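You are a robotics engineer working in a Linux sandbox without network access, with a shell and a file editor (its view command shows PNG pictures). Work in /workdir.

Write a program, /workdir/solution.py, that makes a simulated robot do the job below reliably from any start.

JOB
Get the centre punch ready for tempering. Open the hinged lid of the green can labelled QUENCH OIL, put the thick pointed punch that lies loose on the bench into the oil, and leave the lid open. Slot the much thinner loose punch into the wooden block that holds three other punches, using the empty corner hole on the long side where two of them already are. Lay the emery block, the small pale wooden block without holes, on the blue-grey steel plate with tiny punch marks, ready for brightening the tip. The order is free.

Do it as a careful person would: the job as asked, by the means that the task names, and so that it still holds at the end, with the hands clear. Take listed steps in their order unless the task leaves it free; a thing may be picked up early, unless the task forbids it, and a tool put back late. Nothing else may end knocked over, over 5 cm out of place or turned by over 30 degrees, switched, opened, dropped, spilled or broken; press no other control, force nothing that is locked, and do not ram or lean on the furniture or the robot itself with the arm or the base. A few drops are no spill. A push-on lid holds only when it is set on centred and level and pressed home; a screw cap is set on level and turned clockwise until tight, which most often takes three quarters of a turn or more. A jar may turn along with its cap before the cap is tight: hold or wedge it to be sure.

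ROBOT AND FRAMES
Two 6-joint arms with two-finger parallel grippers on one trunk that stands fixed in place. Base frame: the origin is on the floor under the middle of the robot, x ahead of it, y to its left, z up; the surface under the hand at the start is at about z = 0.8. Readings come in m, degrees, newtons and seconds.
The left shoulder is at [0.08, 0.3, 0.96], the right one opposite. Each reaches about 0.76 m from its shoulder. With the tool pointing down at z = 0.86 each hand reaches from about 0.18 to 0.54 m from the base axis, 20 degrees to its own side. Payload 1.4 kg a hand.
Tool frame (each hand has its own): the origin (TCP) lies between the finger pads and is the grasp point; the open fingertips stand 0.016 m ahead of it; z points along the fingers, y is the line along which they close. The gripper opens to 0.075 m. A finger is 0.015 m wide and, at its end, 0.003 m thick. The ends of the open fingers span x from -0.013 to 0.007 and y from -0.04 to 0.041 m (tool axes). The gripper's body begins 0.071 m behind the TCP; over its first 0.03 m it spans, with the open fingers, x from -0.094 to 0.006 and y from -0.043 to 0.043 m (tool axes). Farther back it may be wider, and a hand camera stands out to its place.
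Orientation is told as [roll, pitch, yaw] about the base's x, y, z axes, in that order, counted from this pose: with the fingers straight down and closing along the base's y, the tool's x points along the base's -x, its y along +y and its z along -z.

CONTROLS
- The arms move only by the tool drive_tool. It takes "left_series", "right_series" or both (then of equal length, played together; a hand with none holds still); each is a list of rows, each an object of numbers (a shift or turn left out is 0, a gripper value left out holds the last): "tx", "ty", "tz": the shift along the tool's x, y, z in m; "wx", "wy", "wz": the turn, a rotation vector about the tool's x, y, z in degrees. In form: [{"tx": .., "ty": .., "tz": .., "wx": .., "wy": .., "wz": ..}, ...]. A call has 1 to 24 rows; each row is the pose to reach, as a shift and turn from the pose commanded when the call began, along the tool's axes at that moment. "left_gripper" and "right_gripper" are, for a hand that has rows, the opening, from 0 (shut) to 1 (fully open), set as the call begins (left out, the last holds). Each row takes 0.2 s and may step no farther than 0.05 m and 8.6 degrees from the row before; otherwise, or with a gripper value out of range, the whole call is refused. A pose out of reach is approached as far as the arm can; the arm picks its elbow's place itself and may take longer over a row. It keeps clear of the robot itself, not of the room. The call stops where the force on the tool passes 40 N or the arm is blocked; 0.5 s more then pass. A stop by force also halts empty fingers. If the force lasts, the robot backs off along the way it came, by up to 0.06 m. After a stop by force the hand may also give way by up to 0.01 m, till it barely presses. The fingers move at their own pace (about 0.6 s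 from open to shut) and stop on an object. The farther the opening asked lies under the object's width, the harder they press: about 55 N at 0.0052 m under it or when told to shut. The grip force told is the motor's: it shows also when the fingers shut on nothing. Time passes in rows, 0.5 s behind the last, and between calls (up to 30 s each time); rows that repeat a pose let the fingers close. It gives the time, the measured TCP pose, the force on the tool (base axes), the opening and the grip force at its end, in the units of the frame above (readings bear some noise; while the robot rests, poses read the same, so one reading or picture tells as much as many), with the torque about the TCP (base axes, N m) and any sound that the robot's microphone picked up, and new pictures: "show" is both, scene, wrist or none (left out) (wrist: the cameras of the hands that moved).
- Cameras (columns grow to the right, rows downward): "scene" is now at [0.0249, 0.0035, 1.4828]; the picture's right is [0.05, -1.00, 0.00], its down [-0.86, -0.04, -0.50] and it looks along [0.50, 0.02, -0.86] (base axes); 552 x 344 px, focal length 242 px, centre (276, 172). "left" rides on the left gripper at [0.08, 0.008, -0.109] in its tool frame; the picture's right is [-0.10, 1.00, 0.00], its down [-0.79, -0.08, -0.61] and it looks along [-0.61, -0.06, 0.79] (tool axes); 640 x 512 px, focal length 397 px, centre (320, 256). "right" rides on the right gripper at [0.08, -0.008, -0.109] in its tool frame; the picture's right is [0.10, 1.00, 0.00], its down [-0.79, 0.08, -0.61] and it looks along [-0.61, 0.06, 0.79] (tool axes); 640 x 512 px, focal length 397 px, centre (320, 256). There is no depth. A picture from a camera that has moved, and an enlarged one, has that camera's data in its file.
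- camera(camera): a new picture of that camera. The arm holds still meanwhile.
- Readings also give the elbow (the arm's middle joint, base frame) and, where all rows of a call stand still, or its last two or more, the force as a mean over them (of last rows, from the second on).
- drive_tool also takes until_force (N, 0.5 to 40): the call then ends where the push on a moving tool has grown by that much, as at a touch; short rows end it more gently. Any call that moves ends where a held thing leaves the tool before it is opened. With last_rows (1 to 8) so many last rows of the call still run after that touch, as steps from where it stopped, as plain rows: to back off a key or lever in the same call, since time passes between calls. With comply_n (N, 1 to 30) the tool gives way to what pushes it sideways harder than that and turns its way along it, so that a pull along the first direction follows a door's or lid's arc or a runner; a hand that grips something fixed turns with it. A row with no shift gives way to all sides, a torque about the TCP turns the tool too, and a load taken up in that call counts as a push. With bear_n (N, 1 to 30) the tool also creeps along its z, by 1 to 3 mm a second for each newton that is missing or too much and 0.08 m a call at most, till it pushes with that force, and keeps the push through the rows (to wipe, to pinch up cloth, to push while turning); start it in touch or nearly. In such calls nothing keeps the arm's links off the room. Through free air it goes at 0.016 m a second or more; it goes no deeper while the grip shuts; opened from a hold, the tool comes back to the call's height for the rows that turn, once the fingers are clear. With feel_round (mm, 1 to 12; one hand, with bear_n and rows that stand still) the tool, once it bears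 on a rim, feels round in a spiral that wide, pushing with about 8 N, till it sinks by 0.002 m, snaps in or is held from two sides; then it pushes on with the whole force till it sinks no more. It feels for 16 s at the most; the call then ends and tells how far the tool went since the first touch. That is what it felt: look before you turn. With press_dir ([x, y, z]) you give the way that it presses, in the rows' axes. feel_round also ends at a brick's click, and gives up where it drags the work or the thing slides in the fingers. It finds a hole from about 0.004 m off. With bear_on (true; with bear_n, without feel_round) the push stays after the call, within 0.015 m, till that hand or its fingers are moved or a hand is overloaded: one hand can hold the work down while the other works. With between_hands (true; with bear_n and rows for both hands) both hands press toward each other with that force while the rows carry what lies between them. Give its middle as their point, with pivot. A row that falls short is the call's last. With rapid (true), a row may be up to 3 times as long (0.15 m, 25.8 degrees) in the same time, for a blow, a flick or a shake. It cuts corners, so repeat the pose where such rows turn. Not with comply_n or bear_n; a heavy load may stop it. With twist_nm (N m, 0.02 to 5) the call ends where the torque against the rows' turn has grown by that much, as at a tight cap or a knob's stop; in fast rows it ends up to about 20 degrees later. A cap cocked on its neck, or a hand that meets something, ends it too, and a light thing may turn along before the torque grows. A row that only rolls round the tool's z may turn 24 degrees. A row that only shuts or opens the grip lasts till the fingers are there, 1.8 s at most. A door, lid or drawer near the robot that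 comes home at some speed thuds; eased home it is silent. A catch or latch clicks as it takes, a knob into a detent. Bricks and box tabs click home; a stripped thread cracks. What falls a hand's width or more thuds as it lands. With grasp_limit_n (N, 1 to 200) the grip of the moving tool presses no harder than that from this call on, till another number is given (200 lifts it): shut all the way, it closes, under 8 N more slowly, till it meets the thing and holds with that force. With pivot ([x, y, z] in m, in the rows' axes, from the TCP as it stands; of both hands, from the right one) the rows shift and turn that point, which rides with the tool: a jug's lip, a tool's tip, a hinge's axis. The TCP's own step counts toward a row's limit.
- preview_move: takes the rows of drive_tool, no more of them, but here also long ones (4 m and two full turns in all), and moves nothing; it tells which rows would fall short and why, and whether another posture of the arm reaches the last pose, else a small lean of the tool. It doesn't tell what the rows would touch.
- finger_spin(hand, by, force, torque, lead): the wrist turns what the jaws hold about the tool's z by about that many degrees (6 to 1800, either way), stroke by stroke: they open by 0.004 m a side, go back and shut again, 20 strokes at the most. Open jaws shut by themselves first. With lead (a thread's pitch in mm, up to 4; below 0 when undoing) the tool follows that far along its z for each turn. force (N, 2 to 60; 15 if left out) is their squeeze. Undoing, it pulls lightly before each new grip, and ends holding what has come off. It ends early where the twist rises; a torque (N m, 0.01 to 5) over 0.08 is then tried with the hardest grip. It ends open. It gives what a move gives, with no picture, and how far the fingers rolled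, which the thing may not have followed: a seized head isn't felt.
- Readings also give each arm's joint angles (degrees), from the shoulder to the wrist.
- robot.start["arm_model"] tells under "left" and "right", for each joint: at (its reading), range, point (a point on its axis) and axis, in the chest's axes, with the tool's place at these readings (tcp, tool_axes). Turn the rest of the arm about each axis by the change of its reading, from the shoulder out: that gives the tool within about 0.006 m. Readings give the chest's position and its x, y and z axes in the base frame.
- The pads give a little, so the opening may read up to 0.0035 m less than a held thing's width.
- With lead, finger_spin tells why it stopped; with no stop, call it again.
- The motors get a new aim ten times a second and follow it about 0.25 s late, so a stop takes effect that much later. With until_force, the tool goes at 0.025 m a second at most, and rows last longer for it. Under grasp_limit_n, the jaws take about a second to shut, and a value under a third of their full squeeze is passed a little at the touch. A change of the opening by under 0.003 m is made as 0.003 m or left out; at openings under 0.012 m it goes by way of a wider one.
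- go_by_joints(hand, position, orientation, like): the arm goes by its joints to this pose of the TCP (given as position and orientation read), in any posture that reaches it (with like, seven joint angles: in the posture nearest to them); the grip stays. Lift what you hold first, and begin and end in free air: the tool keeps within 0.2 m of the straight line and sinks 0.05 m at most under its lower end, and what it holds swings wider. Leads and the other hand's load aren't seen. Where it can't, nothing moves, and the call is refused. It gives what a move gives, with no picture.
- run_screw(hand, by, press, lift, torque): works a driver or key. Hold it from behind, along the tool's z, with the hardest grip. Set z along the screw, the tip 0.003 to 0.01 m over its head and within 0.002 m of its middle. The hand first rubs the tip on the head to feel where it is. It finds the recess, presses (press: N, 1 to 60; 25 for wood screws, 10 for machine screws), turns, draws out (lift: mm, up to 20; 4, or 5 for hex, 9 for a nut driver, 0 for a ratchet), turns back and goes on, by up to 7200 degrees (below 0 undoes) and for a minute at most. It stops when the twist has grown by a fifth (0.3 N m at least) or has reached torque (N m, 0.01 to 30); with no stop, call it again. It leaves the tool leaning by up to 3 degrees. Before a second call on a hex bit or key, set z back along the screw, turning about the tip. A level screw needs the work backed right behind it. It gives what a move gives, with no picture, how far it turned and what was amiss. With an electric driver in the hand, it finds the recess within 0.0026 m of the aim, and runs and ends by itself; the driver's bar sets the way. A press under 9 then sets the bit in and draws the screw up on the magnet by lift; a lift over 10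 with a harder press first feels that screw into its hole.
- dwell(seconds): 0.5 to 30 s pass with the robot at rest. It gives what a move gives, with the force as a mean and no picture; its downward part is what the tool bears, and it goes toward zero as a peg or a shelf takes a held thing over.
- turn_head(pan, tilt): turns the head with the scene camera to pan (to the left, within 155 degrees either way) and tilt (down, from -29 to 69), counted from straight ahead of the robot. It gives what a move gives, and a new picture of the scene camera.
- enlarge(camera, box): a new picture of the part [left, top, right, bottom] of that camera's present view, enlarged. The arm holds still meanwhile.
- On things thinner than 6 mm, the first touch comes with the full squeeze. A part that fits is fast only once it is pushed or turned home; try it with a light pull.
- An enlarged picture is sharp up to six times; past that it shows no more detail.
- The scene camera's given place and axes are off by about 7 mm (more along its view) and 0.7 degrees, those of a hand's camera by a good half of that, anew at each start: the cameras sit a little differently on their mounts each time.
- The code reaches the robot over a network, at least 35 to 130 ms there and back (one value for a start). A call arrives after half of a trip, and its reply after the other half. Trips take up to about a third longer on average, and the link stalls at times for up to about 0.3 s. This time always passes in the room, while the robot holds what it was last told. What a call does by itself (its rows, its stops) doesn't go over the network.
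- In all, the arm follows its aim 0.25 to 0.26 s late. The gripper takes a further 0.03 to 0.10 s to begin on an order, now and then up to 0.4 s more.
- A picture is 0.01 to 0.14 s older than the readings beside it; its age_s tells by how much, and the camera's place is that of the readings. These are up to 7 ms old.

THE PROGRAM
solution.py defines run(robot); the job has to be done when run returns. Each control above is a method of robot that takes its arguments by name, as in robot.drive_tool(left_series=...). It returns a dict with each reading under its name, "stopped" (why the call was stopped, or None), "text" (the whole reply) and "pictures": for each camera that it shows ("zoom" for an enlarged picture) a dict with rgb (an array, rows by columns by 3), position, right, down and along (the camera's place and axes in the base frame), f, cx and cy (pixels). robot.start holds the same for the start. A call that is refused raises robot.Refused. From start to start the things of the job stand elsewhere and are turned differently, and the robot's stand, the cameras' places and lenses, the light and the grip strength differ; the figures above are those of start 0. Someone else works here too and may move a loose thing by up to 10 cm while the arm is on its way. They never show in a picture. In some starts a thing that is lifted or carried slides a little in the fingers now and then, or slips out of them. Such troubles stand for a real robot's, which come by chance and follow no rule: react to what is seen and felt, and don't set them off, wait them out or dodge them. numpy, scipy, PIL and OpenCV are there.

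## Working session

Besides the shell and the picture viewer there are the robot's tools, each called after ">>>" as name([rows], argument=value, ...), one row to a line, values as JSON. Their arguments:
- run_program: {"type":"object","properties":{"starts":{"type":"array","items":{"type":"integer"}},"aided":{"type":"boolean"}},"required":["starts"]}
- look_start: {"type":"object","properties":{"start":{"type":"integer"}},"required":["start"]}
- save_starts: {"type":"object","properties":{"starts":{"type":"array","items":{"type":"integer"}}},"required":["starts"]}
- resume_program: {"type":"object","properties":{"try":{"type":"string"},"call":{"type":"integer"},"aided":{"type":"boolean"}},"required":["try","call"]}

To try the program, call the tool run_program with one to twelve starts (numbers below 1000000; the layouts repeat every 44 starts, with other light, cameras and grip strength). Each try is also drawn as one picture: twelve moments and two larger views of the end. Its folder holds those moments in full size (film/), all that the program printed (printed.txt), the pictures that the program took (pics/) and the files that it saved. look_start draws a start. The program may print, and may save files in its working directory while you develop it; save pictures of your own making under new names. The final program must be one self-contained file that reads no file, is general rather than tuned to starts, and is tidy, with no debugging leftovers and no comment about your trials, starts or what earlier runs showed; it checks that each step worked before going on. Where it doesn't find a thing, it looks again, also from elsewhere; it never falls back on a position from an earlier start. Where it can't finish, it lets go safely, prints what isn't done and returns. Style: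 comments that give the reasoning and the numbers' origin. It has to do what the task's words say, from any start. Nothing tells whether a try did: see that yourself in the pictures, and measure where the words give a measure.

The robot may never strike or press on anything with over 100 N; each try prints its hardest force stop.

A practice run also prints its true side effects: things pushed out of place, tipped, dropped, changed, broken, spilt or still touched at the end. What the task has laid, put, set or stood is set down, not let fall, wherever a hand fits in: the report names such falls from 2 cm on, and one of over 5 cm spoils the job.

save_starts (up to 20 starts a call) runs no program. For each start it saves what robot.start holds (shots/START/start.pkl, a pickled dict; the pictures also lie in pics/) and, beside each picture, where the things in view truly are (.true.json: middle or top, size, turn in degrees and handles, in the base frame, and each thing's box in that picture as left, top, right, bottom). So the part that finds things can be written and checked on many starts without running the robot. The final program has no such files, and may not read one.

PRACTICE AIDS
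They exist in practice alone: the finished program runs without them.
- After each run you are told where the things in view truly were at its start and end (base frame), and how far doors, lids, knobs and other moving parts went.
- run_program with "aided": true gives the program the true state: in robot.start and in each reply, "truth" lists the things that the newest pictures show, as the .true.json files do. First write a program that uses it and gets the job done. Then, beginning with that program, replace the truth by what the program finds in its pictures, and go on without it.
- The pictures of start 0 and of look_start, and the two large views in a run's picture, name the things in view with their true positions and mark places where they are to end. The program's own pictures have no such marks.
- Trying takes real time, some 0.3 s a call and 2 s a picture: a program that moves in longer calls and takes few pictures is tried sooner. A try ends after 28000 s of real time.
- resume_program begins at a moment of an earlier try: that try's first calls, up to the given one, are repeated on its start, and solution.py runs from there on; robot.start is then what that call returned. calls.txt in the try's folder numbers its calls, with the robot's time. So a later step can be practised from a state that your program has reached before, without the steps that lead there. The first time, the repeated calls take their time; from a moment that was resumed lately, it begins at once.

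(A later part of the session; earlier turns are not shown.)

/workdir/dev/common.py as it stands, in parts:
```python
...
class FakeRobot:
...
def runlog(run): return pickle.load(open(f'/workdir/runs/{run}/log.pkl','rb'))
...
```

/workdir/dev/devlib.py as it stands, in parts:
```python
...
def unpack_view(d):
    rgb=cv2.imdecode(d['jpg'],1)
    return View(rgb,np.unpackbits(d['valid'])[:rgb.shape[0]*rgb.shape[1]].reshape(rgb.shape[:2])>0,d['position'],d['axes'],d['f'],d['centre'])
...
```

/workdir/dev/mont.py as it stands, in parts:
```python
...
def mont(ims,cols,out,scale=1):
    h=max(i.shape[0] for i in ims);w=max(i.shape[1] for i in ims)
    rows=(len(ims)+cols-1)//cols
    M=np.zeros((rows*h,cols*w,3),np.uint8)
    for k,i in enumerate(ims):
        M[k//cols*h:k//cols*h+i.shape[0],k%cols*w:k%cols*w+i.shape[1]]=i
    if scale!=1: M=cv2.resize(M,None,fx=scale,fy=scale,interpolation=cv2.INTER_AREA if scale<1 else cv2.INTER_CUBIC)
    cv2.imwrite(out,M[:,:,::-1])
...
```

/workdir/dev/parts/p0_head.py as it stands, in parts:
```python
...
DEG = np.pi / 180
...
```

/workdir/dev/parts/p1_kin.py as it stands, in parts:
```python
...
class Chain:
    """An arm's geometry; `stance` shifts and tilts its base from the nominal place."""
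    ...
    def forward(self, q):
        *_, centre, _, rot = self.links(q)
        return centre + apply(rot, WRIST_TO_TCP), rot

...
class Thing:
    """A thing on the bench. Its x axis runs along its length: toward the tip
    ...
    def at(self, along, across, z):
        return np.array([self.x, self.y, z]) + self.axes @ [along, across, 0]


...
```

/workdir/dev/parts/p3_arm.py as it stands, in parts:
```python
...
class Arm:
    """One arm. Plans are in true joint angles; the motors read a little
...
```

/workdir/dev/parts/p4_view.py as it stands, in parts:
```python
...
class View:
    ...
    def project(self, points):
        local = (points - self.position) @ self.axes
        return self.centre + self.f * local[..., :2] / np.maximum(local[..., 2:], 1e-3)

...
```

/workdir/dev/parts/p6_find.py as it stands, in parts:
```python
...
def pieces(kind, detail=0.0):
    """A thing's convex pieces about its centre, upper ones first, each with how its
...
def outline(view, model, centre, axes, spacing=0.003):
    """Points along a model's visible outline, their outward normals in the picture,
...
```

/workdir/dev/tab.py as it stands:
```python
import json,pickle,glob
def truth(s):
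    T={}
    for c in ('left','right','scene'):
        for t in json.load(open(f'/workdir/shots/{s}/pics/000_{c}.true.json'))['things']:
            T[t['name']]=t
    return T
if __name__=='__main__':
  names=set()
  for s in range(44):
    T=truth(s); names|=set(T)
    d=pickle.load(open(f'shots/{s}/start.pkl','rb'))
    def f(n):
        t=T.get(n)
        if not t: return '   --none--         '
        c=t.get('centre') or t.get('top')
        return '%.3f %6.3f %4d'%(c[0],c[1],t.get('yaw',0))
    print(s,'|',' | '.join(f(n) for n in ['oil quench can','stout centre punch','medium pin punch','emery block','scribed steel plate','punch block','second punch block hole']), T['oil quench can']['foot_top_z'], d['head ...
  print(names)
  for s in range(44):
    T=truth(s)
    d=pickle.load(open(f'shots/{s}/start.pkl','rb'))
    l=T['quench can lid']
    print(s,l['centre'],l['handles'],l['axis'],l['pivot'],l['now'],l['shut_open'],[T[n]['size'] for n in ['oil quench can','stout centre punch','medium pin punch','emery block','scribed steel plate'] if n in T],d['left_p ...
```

```bash
cd /workdir/runs; for s in 2 16; do echo == $s; grep -v 'confirm\|^[0-9]* hole\|^[0-9]* lid' 017_start$s/notes.txt | head -48; done
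```

```text
== 2
21 find can 0.845 [0.749 0.0816 -130.8]
21 find rack 0.95 [0.58 0.264 0]
44 calib left 2 10 [2.4 -0.6 12.0 -0.2 0.1 0.3]
74 calib right 2 10 [-1.2 2.4 8.0 -0.2 0.4 0.7]
74 prepared 
86 find emery 0.957 [0.441 -0.213 20.6]
86 find plate 0.884 [0.658 -0.157 9.6]
86 find thick 0.909 [0.424 -0.0797 54.5]
86 find thin 0.978 [0.505 0.0737 -73.3]
86 survey [] off [-4. -7.] can -1,-1,-1 rack 1,1,-1 emery -6,2,-1 plate -4,-0,-0 thick -4,3,-2 thin -2,4,-0
86 plan emery right 1.01 True
89 sight right 192 [0.4 -1.6 0.6]
92 take emery right [0.5 -0.2 -0.7] 0.072
96 hold 0.318 [-6.7 2.3 5.9] 2.24 0.0393 true err [55. 24. -3.] yaw/tilt -154.0 2 (model elev -2)
102 hold 0.334 [-1.5 -0.2 3.9] 5.61 0.0393 true err [58. 13. -1.] yaw/tilt -165.0 0 (model elev 0)
104 put emery True [0.6 0.1 0.3] [6.2 1.9 1.6] true err [56. 15.  1.] yaw/tilt -165.0 0 (model elev -0)
119 find emery 0.85 [0.717 -0.147 21.5]
119 survey [] off [-4. -7.] can -1,-1,-1 rack 1,1,-1 emery -1,-6,6 plate -4,-0,-1 thick -4,3,-2 thin -2,4,-0
128 survey [] off [-4. -7.] can -1,-1,-1 rack 1,1,-1 emery -1,-6,6 plate -4,-0,-1 thick -4,3,-2 thin -2,4,-0
137 survey [] off [-4. -7.] can -1,-1,-1 rack 1,1,-1 emery -1,-6,6 plate -4,-0,-1 thick -4,3,-2 thin -2,3,-0
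146 survey [] off [-4. -7.] can -1,-1,-1 rack 1,1,-1 emery -1,-6,6 plate -4,-0,-1 thick -4,3,-2 thin -2,4,-0
155 survey [] off [-4. -7.] can -1,-1,-1 rack 1,1,-1 emery -1,-6,6 plate -4,-0,-1 thick -4,3,-2 thin -1,2,0
164 survey [] off [-4. -7.] can -1,-1,-1 rack 1,1,-1 emery -1,-6,6 plate -4,-0,-1 thick -4,3,-2 thin -1,2,-0
173 survey [] off [-4. -7.] can -1,-1,-1 rack 1,1,-1 emery -1,-6,6 plate -4,-0,-1 thick -4,3,-2 thin -1,2,-0
182 survey [] off [-4. -7.] can -1,-1,-1 rack 1,1,-1 emery -1,-6,6 plate -4,-0,-1 thick -4,3,-2 thin -2,4,-0
191 survey [] off [-4. -7.] can -1,-1,-1 rack 1,1,-1 emery -1,-6,6 plate -4,-0,-1 thick -4,3,-2 thin -2,4,-0
200 survey [] off [-4. -7.] can -1,-1,-1 rack 1,1,-1 emery -1,-6,6 plate -4,-0,-1 thick -4,4,-2 thin -1,2,-0
209 survey [] off [-4. -7.] can -1,-1,-1 rack 1,1,-1 emery -1,-6,6 plate -4,-0,-1 thick -4,3,-2 thin -1,2,-0
218 survey [] off [-4. -7.] can -1,-1,-1 rack 1,1,-1 emery -1,-6,6 plate -4,-0,-1 thick -4,3,-2 thin -1,2,-0
227 survey [] off [-4. -7.] can -1,-1,-1 rack 1,1,-1 emery -1,-6,6 plate -4,-0,-1 thick -4,3,-2 thin -1,2,-0
== 16
21 find can 0.783 [0.553 0.0854 -177.6]
21 find rack 0.967 [0.522 0.257 -0.344]
45 calib left 2 10 [2.6 -0.9 -3.5 -0.0 -0.2 0.1]
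74 calib right 2 10 [1.1 -0.9 -5.1 -0.0 -0.0 0.1]
74 prepared 
87 find emery 0.955 [0.44 -0.309 45.6]
87 find plate 0.892 [0.579 -0.178 161.0]
87 find thick 0.918 [0.437 -0.0296 93.7]
87 find thin 0.873 [0.36 0.156 41.1]
87 survey [] off [-7. -2.] can 0,-0,0 rack -0,0,-0 emery -2,-1,-0 plate -1,-0,0 thick -1,-1,-1 thin -3,-1,0
87 plan emery right 0.845 True
90 sight right 174 [0.4 -1.5 0.2]
93 take emery right [-0.4 0.2 -1.2] 0.072
97 hold 0.623 [-1.5 0.2 2.9] -1.11 0.0412 true err [ 1.  0. -1.] yaw/tilt 46.0 1 (model elev -1)
103 hold 0.63 [-1.6 0.2 3.1] -1.21 0.0412 true err [-1.  0. -0.] yaw/tilt -19.0 0 (model elev 0)
105 put emery True [1.0 0.1 0.5] [4.1 1.8 3.4] true err [0. 3. 1.] yaw/tilt -19.0 0 (model elev -0)
119 survey ['emery'] off [-7. -2.] can 0,-0,0 rack -0,0,-0 emery -0,-1,-0 plate -1,-0,0 thick -1,0,-1 thin -2,-0,-0
119 plan thin left 2.06 True
123 sight left 104 [0.9 -0.1 -0.5]
126 take thin left [-0.4 -0.6 0.1] 0.0518
130 hold 0.566 [-0.5 -0.7 2.4] -1.11 0.0131 true err [ 1.  2. -1.] yaw/tilt 53.0 0 (model elev -0)
136 hold 0.555 [-8.2 -0.2 -5.6] 16.6 0.0131 true err [-1.  1.  4.] yaw/tilt -158.0 90 (model elev 90)
137 enter [1.2 0.2 4.5] [0.7 -0.8 1.5]
139 put thin True [1.6 -0.5 3.8] [-1.0 -1.4 0.1] true err [-2. -2.  4.] yaw/tilt 40.0 89 (model elev 89)
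154 survey ['emery', 'thin'] off [-7. -2.] can 0,-0,0 rack -0,0,-0 emery -0,-1,-0 plate -1,-0,0 thick -1,-0,-1 thin 5,1,-76
159 lever None [-1.2 0.7 0.8] [-2.0 1.4 -0.1] (-0.0, [0.56, 0.087, 0.89])
161 lever None [0.0 1.0 -7.2] [-0.3 -0.3 -4.4] (0.6, [0.56, 0.087, 0.89])
163 lever None [-1.6 0.2 -6.8] [-3.0 1.4 -1.3] (9.3, [0.56, 0.087, 0.89])
165 lever None [-1.2 -0.1 1.7] [-5.7 3.9 0.0] (97.6, [0.56, 0.087, 0.89])
167 lever None [0.9 -0.1 -4.1] [3.7 -3.4 -0.4] (97.6, [0.56, 0.087, 0.89])
180 survey ['emery', 'lid', 'thin'] off [-7. -2.] can -0,-0,0 rack 0,0,-0 emery -0,-1,-0 plate -1,-0,0 thick -1,-0,-1 thin 5,1,-76
180 plan thick right 2.46 True
184 sight right 121 [1.2 -1.4 0.1]
187 take thick right [0.4 0.3 -0.1] 0.052
191 hold 0.576 [-2.6 0.1 -5.4] 8.17 0.0214 true err [-1.  1. -2.] yaw/tilt 94.0 2 (model elev -1)
198 hold 0.695 [-2.3 0.0 -6.2] 5.61 0.0214 true err [-3.  1. -1.] yaw/tilt 155.0 90 (model elev -90)
200 put thick True [6.8 4.6 24.4] [0.5 -0.6 -0.3] true err [ 0. -1. -1.] yaw/tilt -149.0 86 (model elev -86)
215 find thick 0.18 [0.543 0.341 151.3]
215 survey ['emery', 'lid', 'thick', 'thin'] off [-7. -2.] can -0,-0,0 rack 0,0,-0 emery -0,-1,-0 plate -1,-0,0 thin 5,1,-76
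```

```bash
cd /workdir/runs; for s in 17 39; do echo == $s; grep -v 'confirm\|^[0-9]* hole\|^[0-9]* lid' 017_start$s/notes.txt | head -70; done
```

```text
== 17
21 find can 0.85 [0.455 0.215 -15.3]
21 find rack 0.937 [0.487 0.419 0.186]
45 calib left 2 10 [2.2 -3.8 9.3 -0.4 0.2 0.4]
73 calib right 2 10 [3.3 -1.3 7.2 -0.4 0.4 0.7]
73 prepared 
86 find emery 0.933 [0.427 -0.121 29.7]
86 find plate 0.904 [0.659 0.122 41.7]
86 find thick 0.844 [0.321 0.0613 45.2]
86 find thin 0.7 [0.337 0.417 -145.2]
86 survey [] off [ 8. -4.] can -1,0,-0 rack 1,-0,-1 emery -4,0,-0 plate -1,-2,-0 thick -2,0,-1 thin 5,5,-1
86 plan emery left 2.94 True
90 sight left 148 [2.1 1.1 -0.4]
93 take emery left [1.1 0.0 -0.2] 0.075
97 hold 0.617 [-3.1 0.2 3.9] -3.92e-16 0.041 true err [ 5. -0. -0.] yaw/tilt 17.0 1 (model elev -1)
103 hold 0.568 [-3.3 0.2 3.9] 8.46e-16 0.041 true err [ 3.  2. -1.] yaw/tilt 22.0 1 (model elev -0)
105 put emery True [0.2 -0.6 -0.2] [6.2 -2.6 1.7] true err [4. 3. 0.] yaw/tilt 22.0 0 (model elev 0)
120 survey ['emery'] off [ 8. -4.] can -1,0,-0 rack 1,-0,-1 emery -2,-1,-1 plate -1,-1,-1 thick -2,1,-1 thin 2,3,-0
120 plan thin left 0.343 True
123 sight left 113 [0.0 0.6 -0.2]
126 take thin left [0.4 -0.2 0.3] 0.044
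130 hold 0.608 [-9.6 -0.1 -3.4] 5.54 0.0129 true err [ 1. -2.  2.] yaw/tilt -147.0 1 (model elev 1)
137 hold 0.547 [-8.9 -0.2 -10.0] 11.3 0.0129 true err [-3.  1. -3.] yaw/tilt -112.0 89 (model elev 90)
138 enter [1.9 -0.6 6.0] [-2.7 -4.5 1.0]
140 put thin True [-0.5 1.3 -2.6] [-0.3 2.0 3.0] true err [-3.  1. -3.] yaw/tilt -99.0 89 (model elev 90)
154 survey ['emery', 'thin'] off [ 8. -4.] can -1,0,-0 rack 1,-0,-1 emery -1,-2,-1 plate -1,-1,-1 thick -2,1,-1 thin 3,-1,9
158 sight left 77 [0.8 1.2 0.2]
165 knob left 0.0217 [-0.6 -0.6 2.6]
169 swung 0.0217 [-1.4 2.5 0.7] [0.2 -2.4 1.6]
== 39
21 find can 0.781 [0.459 0.0273 175.1]
21 find rack 0.939 [0.426 0.256 -0.286]
45 calib left 2 10 [2.3 -4.8 -6.1 -0.1 -0.0 0.0]
72 calib right 2 10 [0.1 -4.2 -7.3 -0.1 0.1 0.1]
72 prepared 
84 find emery 1.01 [0.491 -0.245 149.2]
84 find plate 0.284 [0.7 0.448 100.6]
87 sight left 159 [0.1 0.8 0.2]
87 find plate 0.929 [0.605 -0.0071 48.1]
87 find thick 0.845 [0.34 -0.0778 -178.5]
87 find thin 0.942 [0.345 0.0487 -69.0]
87 survey [] off [-2. -3.] can -1,0,-0 rack 1,-0,-1 emery -3,0,-1 plate -1,-0,0 thick -1,1,-1 thin -1,3,-1
87 plan emery right 1.14 True
94 sight right 195 [0.1 -0.6 0.4]
97 take emery right [0.3 0.2 -0.5] 0.072
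101 hold 0.631 [-5.6 0.4 3.7] -0.344 0.041 true err [5. 0. 0.] yaw/tilt 150.0 1 (model elev 1)
105 hold 0.619 [-6.1 0.6 4.7] -0.662 0.0409 true err [3. 2. 1.] yaw/tilt -132.0 0 (model elev -0)
107 put emery True [0.8 0.7 1.4] [1.4 0.9 1.4] true err [2. 3. 2.] yaw/tilt -132.0 0 (model elev 0)
122 find emery 0.572 [0.656 0.298 93.6]
125 sight right 104 [0.6 -1.0 3.6]
125 survey ['emery'] off [-2. -3.] can -1,0,-0 rack 1,-0,-1 emery -2,-1,-1 plate -1,-1,-1 thick -1,1,-1 thin -1,3,-1
125 plan thin right 3.42 False
129 sight right 115 [0.9 -0.5 0.5]
134 take thin right [1.7 2.8 1.4] 0.044
138 hold 0.647 [-6.8 0.7 1.9] 2.09 0.0133 true err [-1. -1.  1.] yaw/tilt -67.0 1 (model elev 0)
143 hold 0.543 [-6.8 0.8 4.7] -3.6 0.0133 true err [ 1. -3.  1.] yaw/tilt -99.0 1 (model elev -0)
145 put thin False [0.6 0.4 1.7] [0.6 0.8 0.9] true err [-1. -2.  2.] yaw/tilt -99.0 1 (model elev 0)
160 find emery 0.619 [0.657 0.295 93.4]
163 sight right 112 [0.3 -1.3 0.8]
163 survey ['emery'] off [-2. -3.] can -1,0,-0 rack 1,-0,-1 emery -2,-1,-1 plate -4,-5,-1 thick -1,1,-1 thin 1,4,-1
163 plan thin left 0.2 True
171 sight left 129 [1.4 -0.5 -0.5]
174 take thin left [0.6 -0.4 0.4] 0.044
178 hold 0.549 [2.0 -0.4 3.2] -6.11 0.0131 true err [-1. -4.  0.] yaw/tilt -100.0 0 (model elev 0)
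185 hold 0.657 [0.7 -0.3 1.0] -5.63 0.0131 true err [-2. -2.  1.] yaw/tilt -72.0 90 (model elev 90)
186 enter [2.8 -1.2 6.9] [-0.6 1.1 1.6]
188 put thin True [0.7 -0.2 -0.1] [-0.8 0.1 3.5] true err [-3. -1. -0.] yaw/tilt -66.0 90 (model elev 90)
203 find emery 0.535 [0.656 0.305 94.1]
206 sight right 106 [0.4 -1.3 0.6]
206 survey ['emery', 'thin'] off [-2. -3.] can -1,0,-0 rack 1,-0,-1 emery -2,-1,-1 plate -4,-5,-1 thick -1,1,-1 thin 4,-1,-81
210 sight right None [0.0 0.0 0.0]
217 knob right 0.0217 [0.3 -0.4 0.0]
220 swung 0.0217 [0.3 -0.2 -0.7] [-15.1 -4.6 -2.8]
235 find emery 0.598 [0.657 0.297 93.1]
238 sight right 133 [0.3 -1.1 0.5]
238 survey ['emery', 'lid', 'thin'] off [-2. -3.] can -1,0,-1 rack 1,-0,-1 emery -2,-1,-1 plate -3,-3,-1 thick -1,1,-1 thin 4,-1,-81
238 plan thick right 3.35 True
241 sight right 132 [0.0 -0.8 0.0]
247 take thick right [0.8 0.1 0.8] 0.052
251 hold 0.411 [-8.3 -0.2 1.2] 4.67 0.0215 true err [ 1. -0.  0.] yaw/tilt -177.0 2 (model elev 1)
257 hold 0.558 [-2.8 -0.5 -4.2] 1.37 0.0215 true err [ 1. -1. -0.] yaw/tilt -118.0 66 (model elev -66)
259 put thick True [1.3 1.9 12.9] [-2.3 0.2 2.3] true err [-1.  2. -1.] yaw/tilt -122.0 65 (model elev -64)
274 find emery 0.559 [0.656 0.306 93.8]
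277 sight right 122 [0.9 -3.0 0.6]
277 find thick 0.204 [0.441 0.344 155.9]
277 survey ['emery', 'thick', 'thin'] off [-3. -4.] can -2,-1,-3 rack 2,1,-1 emery -3,-2,-1 plate -0,-0,-1 thin 5,0,-81
281 sight right None [0.0 0.0 0.0]
290 knob right 0.0217 [3.4 -3.0 0.6]
293 swung 0.0217 [2.1 1.6 0.8] [-4.7 0.9 0.3]
308 find emery 0.593 [0.657 0.296 93.4]
311 sight right 151 [0.2 -1.1 0.3]
311 find thick 0.198 [0.435 0.353 173.6]
311 survey ['emery', 'lid', 'thick', 'thin'] off [-2. -3.] can -1,-0,-1 rack 1,0,-1 emery -2,-1,-1 plate -2,-2,-1 thin 4,-0,-81
```

```bash
cd /workdir/runs; sed -n 5,24p 017_start2/notes.txt; grep ' lid \| hole ' 017_start{16,17,39}/notes.txt; cat 017_start2/calls.txt | sed -n 86,98p | cut -c1-200; ls 017_start2/pics | head -80 | tr '\n' ' '
```

```text
74 prepared 
86 confirm can 0.832 [-8.1 -9.3] -0.912
86 lid 0.674 0.22 81
86 confirm rack 0.953 [-3.0 -9.0] -0.849
86 find emery 0.957 [0.441 -0.213 20.6]
86 find plate 0.884 [0.658 -0.157 9.6]
86 find thick 0.909 [0.424 -0.0797 54.5]
86 find thin 0.978 [0.505 0.0737 -73.3]
86 survey [] off [-4. -7.] can -1,-1,-1 rack 1,1,-1 emery -6,2,-1 plate -4,-0,-0 thick -4,3,-2 thin -2,4,-0
86 plan emery right 1.01 True
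89 sight right 192 [0.4 -1.6 0.6]
89 confirm emery 0.983 [2.7 0.7] 0.344
92 take emery right [0.5 -0.2 -0.7] 0.072
96 hold 0.318 [-6.7 2.3 5.9] 2.24 0.0393 true err [55. 24. -3.] yaw/tilt -154.0 2 (model elev -2)
102 hold 0.334 [-1.5 -0.2 3.9] 5.61 0.0393 true err [58. 13. -1.] yaw/tilt -165.0 0 (model elev 0)
104 put emery True [0.6 0.1 0.3] [6.2 1.9 1.6] true err [56. 15.  1.] yaw/tilt -165.0 0 (model elev -0)
119 confirm can 0.832 [0.0 0.3] 0
119 lid 0.663 0.223 87
119 confirm rack 0.949 [0.0 -0.3] 0
119 confirm emery 0.359 [-1.2 -8.7] -0.163
017_start16/notes.txt:87 lid 0.678 0.216 93
017_start16/notes.txt:119 lid 0.676 0.22 105
017_start16/notes.txt:154 lid 0.678 0.219 105
017_start16/notes.txt:154 hole 0.245
017_start16/notes.txt:180 lid 0.277 0.563 99
017_start16/notes.txt:180 hole 0.228
017_start16/notes.txt:215 lid 0.557 0.562 99
017_start16/notes.txt:215 hole 0.228
017_start17/notes.txt:86 lid 0.593 0.303 105
017_start17/notes.txt:120 lid 0.592 0.302 105
017_start17/notes.txt:154 lid 0.598 0.295 105
017_start17/notes.txt:154 hole 0.285
017_start39/notes.txt:84 lid 0.644 0.181 90
017_start39/notes.txt:122 lid 0.641 0.182 78
017_start39/notes.txt:160 lid 0.641 0.186 75
017_start39/notes.txt:203 lid 0.647 0.183 78
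017_start39/notes.txt:206 hole 0.252
017_start39/notes.txt:235 lid 0.254 0.49 105
017_start39/notes.txt:238 hole 0.275
017_start39/notes.txt:274 lid 0.534 0.494 105
017_start39/notes.txt:277 hole 0.253
017_start39/notes.txt:308 lid 0.54 0.542 99
017_start39/notes.txt:311 hole 0.257
86 167.8 s enlarge
87 172.3 s drive_tool
88 176.9 s drive_tool
89 176.9 s camera
90 179.6 s drive_tool
91 181.4 s drive_tool
92 182.9 s drive_tool
93 183.9 s drive_tool
94 186.0 s drive_tool
95 186.1 s camera
96 186.1 s camera
97 189.5 s drive_tool
98 191.1 s drive_tool
000_left.json 000_left.png 000_right.json 000_right.png 000_scene.json 000_scene.png 011_scene.json 011_scene.png 012_zoom.json 012_zoom.png 013_zoom.json 013_zoom.png 014_zoom.json 014_zoom.png 015_zoom.json 015_zoom.png 016_zoom.json 016_zoom.png 017_zoom.json 017_zoom.png 018_zoom.json 018_zoom.png 019_zoom.json 019_zoom.png 020_zoom.json 020_zoom.png 021_zoom.json 021_zoom.png 022_zoom.json 022_zoom.png 023_zoom.json 023_zoom.png 026_left.json 026_left.png 028_left.json 028_left.png 032_left.json 032_left.png 035_left.json 035_left.png 038_left.json 038_left.png 040_left.json 040_left.png 043_left.json 043_left.png 047_left.json 047_left.png 050_left.json 050_left.png 054_left.json 054_left.png 062_right.json 062_right.png 064_right.json 064_right.png 068_right.json 068_right.png 072_right.json 072_right.png 075_right.json 075_right.png 077_right.json 077_right.png 080_right.json 080_right.png 084_right.json 084_right.png 088_right.json 088_right.png 090_right.json 090_right.png 093_right.json 093_right.png 097_zoom.json 097_zoom.png 099_zoom.json 099_zoom.png 100_zoom.json 100_zoom.png 
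```

View /workdir/runs/017_start39/film.png

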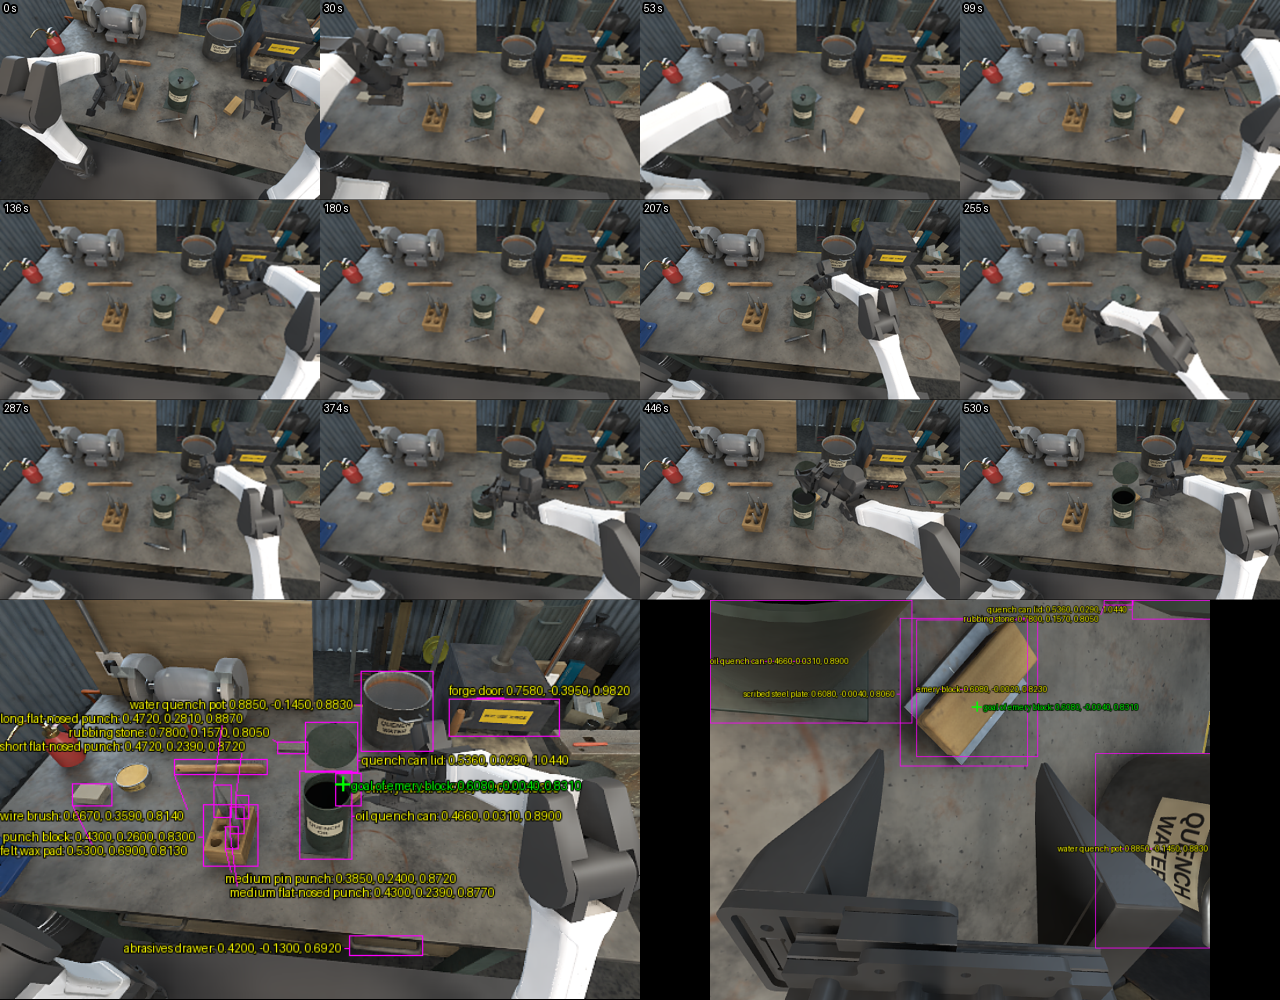

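```bash
cd /workdir/dev; cat mont.py; cat > t30.py <<'E'
from common import *
ims=[]
for run in ['017_start16','017_start39']:
    for e in [e for e in runlog(run) if e[0]=='overview'][-3:]:
        v=unpack_view(e[1]); can=Thing(**e[3]['can']); c=v.project(can.at(0,0,0.97)).astype(int)
        im=np.pad(v.rgb,((300,300),(300,300),(0,0)))[c[1]+300-220:c[1]+300+200,c[0]+300-160:c[0]+300+160]
        ims.append(im); print(run,{k:(t['centre'],t.get('tilt')) for k,t in e[2].items() if 'stout' in k})
cv2.imwrite('/tmp/a.png',np.vstack([np.hstack(ims[:3]),np.hstack(ims[3:])])[:,:,::-1])
E
python3 t30.py
```

```text
import pickle,sys,cv2,numpy as np
def mont(ims,cols,out,scale=1):
    h=max(i.shape[0] for i in ims);w=max(i.shape[1] for i in ims)
    rows=(len(ims)+cols-1)//cols
    M=np.zeros((rows*h,cols*w,3),np.uint8)
    for k,i in enumerate(ims):
        M[k//cols*h:k//cols*h+i.shape[0],k%cols*w:k%cols*w+i.shape[1]]=i
    if scale!=1: M=cv2.resize(M,None,fx=scale,fy=scale,interpolation=cv2.INTER_AREA if scale<1 else cv2.INTER_CUBIC)
    cv2.imwrite(out,M[:,:,::-1])
if __name__=='__main__':
    ims=[]
    for s in (0,2,14,17,23,32):
        d=pickle.load(open(f'shots/{s}/start.pkl','rb'))
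        ims.append(cv2.resize(d['pictures']['scene']['rgb'],None,fx=1.5,fy=1.5,interpolation=cv2.INTER_CUBIC))
    mont(ims,2,'dev/m.png')
017_start16 {'stout centre punch': ([0.445, -0.027, 0.811], 0)}
017_start16 {'stout centre punch': ([0.445, -0.027, 0.811], 0)}
017_start16 {'stout centre punch': ([0.558, 0.087, 0.842], 45)}
017_start39 {'stout centre punch': ([0.343, -0.076, 0.811], 0)}
017_start39 {'stout centre punch': ([0.462, 0.028, 0.842], 82)}
017_start39 {'stout centre punch': ([0.464, 0.03, 0.842], 82)}
```

View /tmp/a.png

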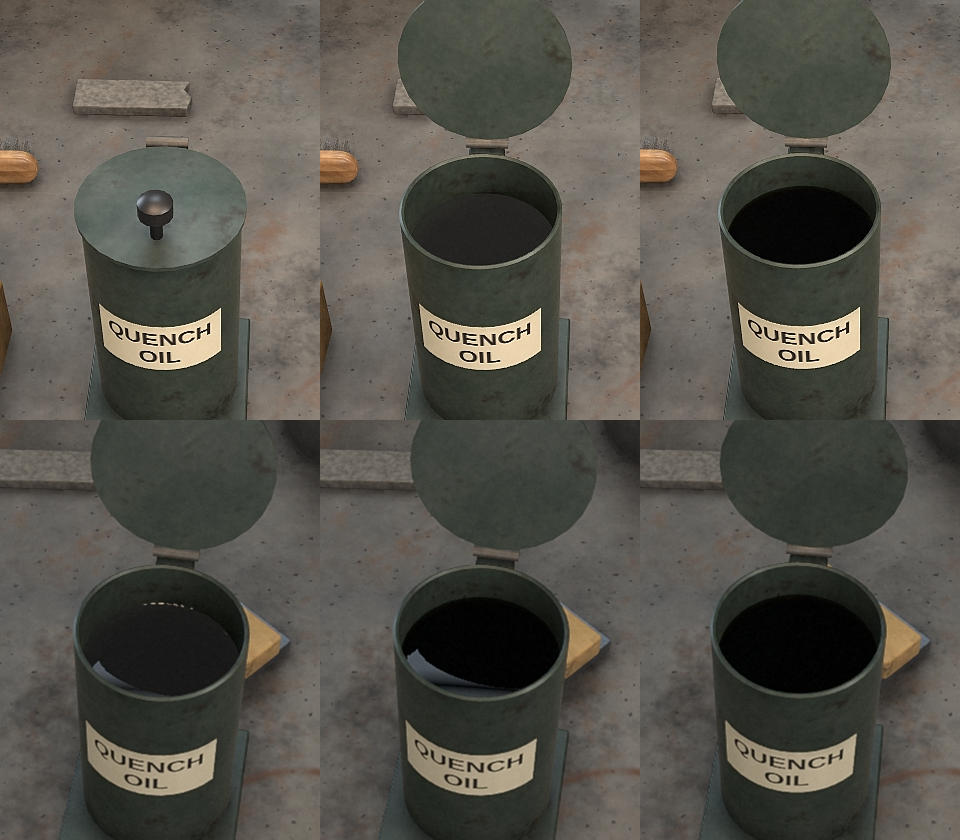

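```bash
cd /workdir/dev; cat > t31.py <<'E'
from common import *
A=Arm(FakeRobot(0),'left')
for run in ['016_start0','017_start16','017_start39','017_start17']:
    gap=1
    print(run)
    for e in runlog(run):
        if e[0]=='send': gap=e[5]; F=e[4]
        if e[0]=='follow' and (0.012<gap<0.0216 or 0.038<gap<0.0415):
            _,hand,row,motor,lead,aim,speed,stop=e
            ch=Chain(hand)
            Jz=np.array([(ch.forward(motor+1e-4*d)[0]-ch.forward(motor)[0])[2]/1e-4 for d in np.eye(6)])
            print(' %.4f'%gap,hand[0],'miss mm',((ch.forward(row)[0]-ch.forward(motor)[0])*1e3).round(0),'deg',((row-motor)/DEG).round(1)[1:5],'lead',lead.round(0)[1:5],'Jz',Jz.round(2)[1:5],'F',F)
E
python3 t31.py
```

```text
016_start0
 0.0411 r miss mm [ 3. -0.  6.] deg [-0.8 -0.  -0.4  0.2] lead [-1. -1.  1. -1.] Jz [-0.37 -0.29 -0.07  0.06] F [ 0.5  0.9 -2.8]
 0.0411 r miss mm [2. 1. 5.] deg [-1.2  1.8 -1.7 -0.3] lead [ 1. -1.  1. -1.] Jz [-0.61 -0.37 -0.12 -0.04] F [2.2 1.4 0. ]
 0.0411 r miss mm [-2.  2.  1.] deg [-0.2  0.   0.6 -0.2] lead [ 1.  1. -1.  0.] Jz [-0.62 -0.37 -0.12 -0.04] F [-4.9 -1.3  3.1]
 0.0133 l miss mm [1. 0. 5.] deg [-0.3 -0.7  0.9 -0. ] lead [-1. -1.  1. -0.] Jz [-0.27 -0.16  0.07 -0.06] F [ 1.1  0.4 -2.8]
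 0.0133 l miss mm [ 2. -1.  6.] deg [-0.3  0.  -1.5 -0.5] lead [ 1.  1. -1. -1.] Jz [-0.38 -0.35 -0.15 -0.06] F [ 0.8 -0.2  0.8]
 0.0133 l miss mm [2. 0. 5.] deg [-0.1 -0.  -1.3 -0.4] lead [ 1.  1. -1. -1.] Jz [-0.38 -0.33 -0.15 -0.06] F [0.8 0.1 0.9]
 0.0133 l miss mm [ 3. -1.  5.] deg [-0.   0.  -1.7 -0.2] lead [ 1.  1. -1. -1.] Jz [-0.38 -0.29 -0.15 -0.06] F [0.9 1.1 0.9]
 0.0213 r miss mm [ 2.  3. 13.] deg [-0.7 -1.8  1.   0.2] lead [ 1. -1.  1.  0.] Jz [-0.47 -0.25  0.   -0.  ] F [ 0.1 -0.1 -3. ]
 0.0213 r miss mm [ 1.  1. 20.] deg [-0.9 -0.9 -2.1 -0.4] lead [ 1. -1. -1. -1.] Jz [-0.54 -0.4  -0.15 -0.01] F [-8.6 -3.5 -4.4]
 0.0213 r miss mm [2. 0. 8.] deg [-0.  -0.  -2.9 -0.3] lead [ 1.  1. -1.  0.] Jz [-0.54 -0.38 -0.15 -0.01] F [-0.2  0.4  0.9]
017_start16
 0.0412 r miss mm [ 2. -0.  4.] deg [-0.6 -0.  -0.3 -0.2] lead [-1. -1.  1.  1.] Jz [-0.37 -0.27 -0.04 -0.01] F [ 2.3 -1.2 -2.2]
 0.0412 r miss mm [ 2. -0.  3.] deg [-0.2 -0.2 -0.2  0.1] lead [ 1. -1.  1.  1.] Jz [-0.52 -0.3  -0.04  0.01] F [-11.1  -3.4  -2.9]
 0.0412 r miss mm [1. 0. 1.] deg [-0.2  0.2 -0.4 -0.1] lead [ 1.  1. -1.  1.] Jz [-0.52 -0.3  -0.04  0.01] F [4.1 1.8 3.4]
 0.0131 l miss mm [ 2. -1.  5.] deg [-0.7 -0.2  0.1 -0. ] lead [-1. -1.  1.  0.] Jz [-0.32 -0.22  0.02 -0.02] F [-0.2  0.5 -2.8]
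 0.0131 l miss mm [0. 1. 5.] deg [ 0.  -0.4  0.3  1.2] lead [ 1. -1. -1. -1.] Jz [-0.37 -0.25 -0.04  0.16] F [-1.2  1.6  0.2]
 0.0131 l miss mm [1. 0. 4.] deg [-0.2 -0.5  0.4  0.5] lead [ 1.  1. -1. -1.] Jz [-0.36 -0.23 -0.03  0.16] F [ 0.7 -0.8  1.5]
 0.0131 l miss mm [ 1. -0.  4.] deg [ 0.  -0.4 -0.1  0.9] lead [ 1.  1. -1.  1.] Jz [-0.36 -0.21 -0.03  0.16] F [-1.  -1.4  0.1]
 0.0214 r miss mm [ 5.  4. 13.] deg [-1.4 -0.4 -0.6 -0.5] lead [-1. -1.  1. -1.] Jz [-0.42 -0.27 -0.04 -0.09] F [ 0.7  0.9 -5.8]
 0.0214 r miss mm [ 4.  3. 30.] deg [-1.1 -1.1 -3.  -0.7] lead [ 1.  1. -1. -1.] Jz [-0.59 -0.44 -0.19 -0.03] F [-3.  -1.9 -2.4]
 0.0214 r miss mm [ 6.  4. 25.] deg [-0.8 -0.9 -2.7 -0.5] lead [ 1.  1. -1.  1.] Jz [-0.59 -0.44 -0.19 -0.03] F [ 0.5 -0.6 -0.3]
017_start39
 0.0410 r miss mm [4. 1. 6.] deg [-0.3 -0.7  0.1  0. ] lead [-1. -1.  1. -1.] Jz [-0.4  -0.31 -0.09  0.05] F [ 0.3  0.2 -2.2]
 0.0409 r miss mm [3. 3. 8.] deg [-0.3 -0.6 -0.2 -0.1] lead [ 1. -1. -1.  1.] Jz [-0.58 -0.37 -0.12 -0.02] F [-9.7 -5.  -1.7]
 0.0409 r miss mm [1. 1. 1.] deg [-0.2  0.2 -0.4 -0.3] lead [ 1.  1. -1. -1.] Jz [-0.59 -0.37 -0.12 -0.02] F [1.4 0.9 1.4]
 0.0133 r miss mm [1. 1. 5.] deg [-0.6 -0.2  0.1  0.2] lead [-1. -1.  1. -1.] Jz [-0.44 -0.23  0.02  0.04] F [-3.6 -6.4 -4.9]
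 0.0133 r miss mm [-1.  1.  5.] deg [-0.6 -0.2  0.3 -0.2] lead [-1.  1. -1.  1.] Jz [-0.41 -0.22  0.03  0.02] F [ 4.3  5.4 -0.6]
 0.0133 r miss mm [1. 0. 2.] deg [-0.4  0.2 -0.2  0.1] lead [ 1.  1. -1.  1.] Jz [-0.41 -0.21  0.03  0.02] F [0.6 0.8 0.9]
 0.0131 l miss mm [-0.  0.  4.] deg [-0.3 -0.4  0.7  0.2] lead [-1. -1.  1. -0.] Jz [-0.34 -0.17  0.07  0.06] F [-1.1  1.4 -3.3]
 0.0131 l miss mm [ 4. -1.  8.] deg [-0.2 -0.4 -1.4  0.4] lead [1. 1. 1. 1.] Jz [-0.27 -0.36 -0.15  0.06] F [ 0.  -0.4  0.5]
 0.0131 l miss mm [ 3. -1.  7.] deg [-0.6 -0.3 -0.9  0.3] lead [ 1.  1. -1. -0.] Jz [-0.27 -0.32 -0.15  0.06] F [-0.6  1.1  1.6]
 0.0131 l miss mm [ 1. -0. -0.] deg [ 0.2  0.1 -0.7 -0.4] lead [ 1.  1. -1.  1.] Jz [-0.27 -0.28 -0.15  0.05] F [-0.8  0.1  3.5]
 0.0215 r miss mm [ 5.  6. 10.] deg [-0.6 -1.2  0.   0.1] lead [-1. -1.  1. -1.] Jz [-0.36 -0.29 -0.06  0.03] F [ 0.1 -0.7 -4.7]
 0.0215 r miss mm [ 2. -1. 27.] deg [-0.8 -0.5 -4.1 -0. ] lead [ 1.  1. -1. -1.] Jz [-0.51 -0.45 -0.22  0.  ] F [-0.4 -0.2  0.3]
 0.0213 r miss mm [ 1.  2. 13.] deg [-0.2 -0.5 -1.9  0. ] lead [ 1.  1. -1. -1.] Jz [-0.51 -0.4  -0.23  0.01] F [-2.3  0.2  2.3]
017_start17
 0.0410 l miss mm [ 1. -1.  5.] deg [-0.8  0.8 -0.8  0.6] lead [ 1. -1.  1. -1.] Jz [-0.52 -0.28 -0.03  0.09] F [-3.5  6.7 -1.6]
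 0.0410 l miss mm [ 4. -1.  7.] deg [-0.4 -0.3 -0.6  0.5] lead [-1.  1. -1. -1.] Jz [-0.59 -0.36 -0.11  0.05] F [ 7.4 -4.3 -1. ]
 0.0410 l miss mm [ 0. -1. -0.] deg [ 0.2 -0.4  0.3 -0.1] lead [ 1.  1. -1.  0.] Jz [-0.59 -0.36 -0.11  0.05] F [ 6.2 -2.6  1.7]
 0.0129 l miss mm [6. 2. 5.] deg [-0.2 -0.7 -0.4  0. ] lead [-1. -1.  1.  1.] Jz [-0.24 -0.3  -0.08  0.01] F [-1.  -0.4 -4.6]
 0.0129 l miss mm [2. 0. 7.] deg [-0.6 -0.  -0.5 -1.3] lead [ 1. -1.  1. -1.] Jz [-0.33 -0.23 -0.   -0.16] F [-2.4 -2.9 -0.3]
 0.0129 l miss mm [ 2. -0.  6.] deg [-0.2 -0.5  0.3 -1.1] lead [ 1.  1. -1.  1.] Jz [-0.33 -0.21 -0.   -0.16] F [-2.7 -4.5  1. ]
 0.0129 l miss mm [-0.  1. -3.] deg [ 0.3 -0.  -0.1  0.3] lead [ 1.  1. -1. -1.] Jz [-0.33 -0.2  -0.   -0.16] F [-0.3  2.   3. ]
```

```bash
cd /workdir/dev; cat > t32.py <<'E'
from common import *
ims=[]
for run in sys.argv[2:]:
    for e in runlog(run):
        if e[0]=='hold' and e[5] in sys.argv[1]:
            _,hand,v,T,(pos,rot),kind,c,ax=e; v=unpack_view(v); im=v.rgb.copy()
            P,N,D=outline(v,pieces(kind),pos+rot@c,rot@ax,0.001)
            for p in np.round(v.project(P)).astype(int):
                if 0<=p[0]<im.shape[1] and 0<=p[1]<im.shape[0]: im[p[1],p[0]]=(255,255,0)
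            ims.append(im[:,200:440])
mont(ims,6,'/tmp/a.png')
E
python3 t32.py thin,thick 016_start0 017_start16 017_start39
```

```text
(no output)
```

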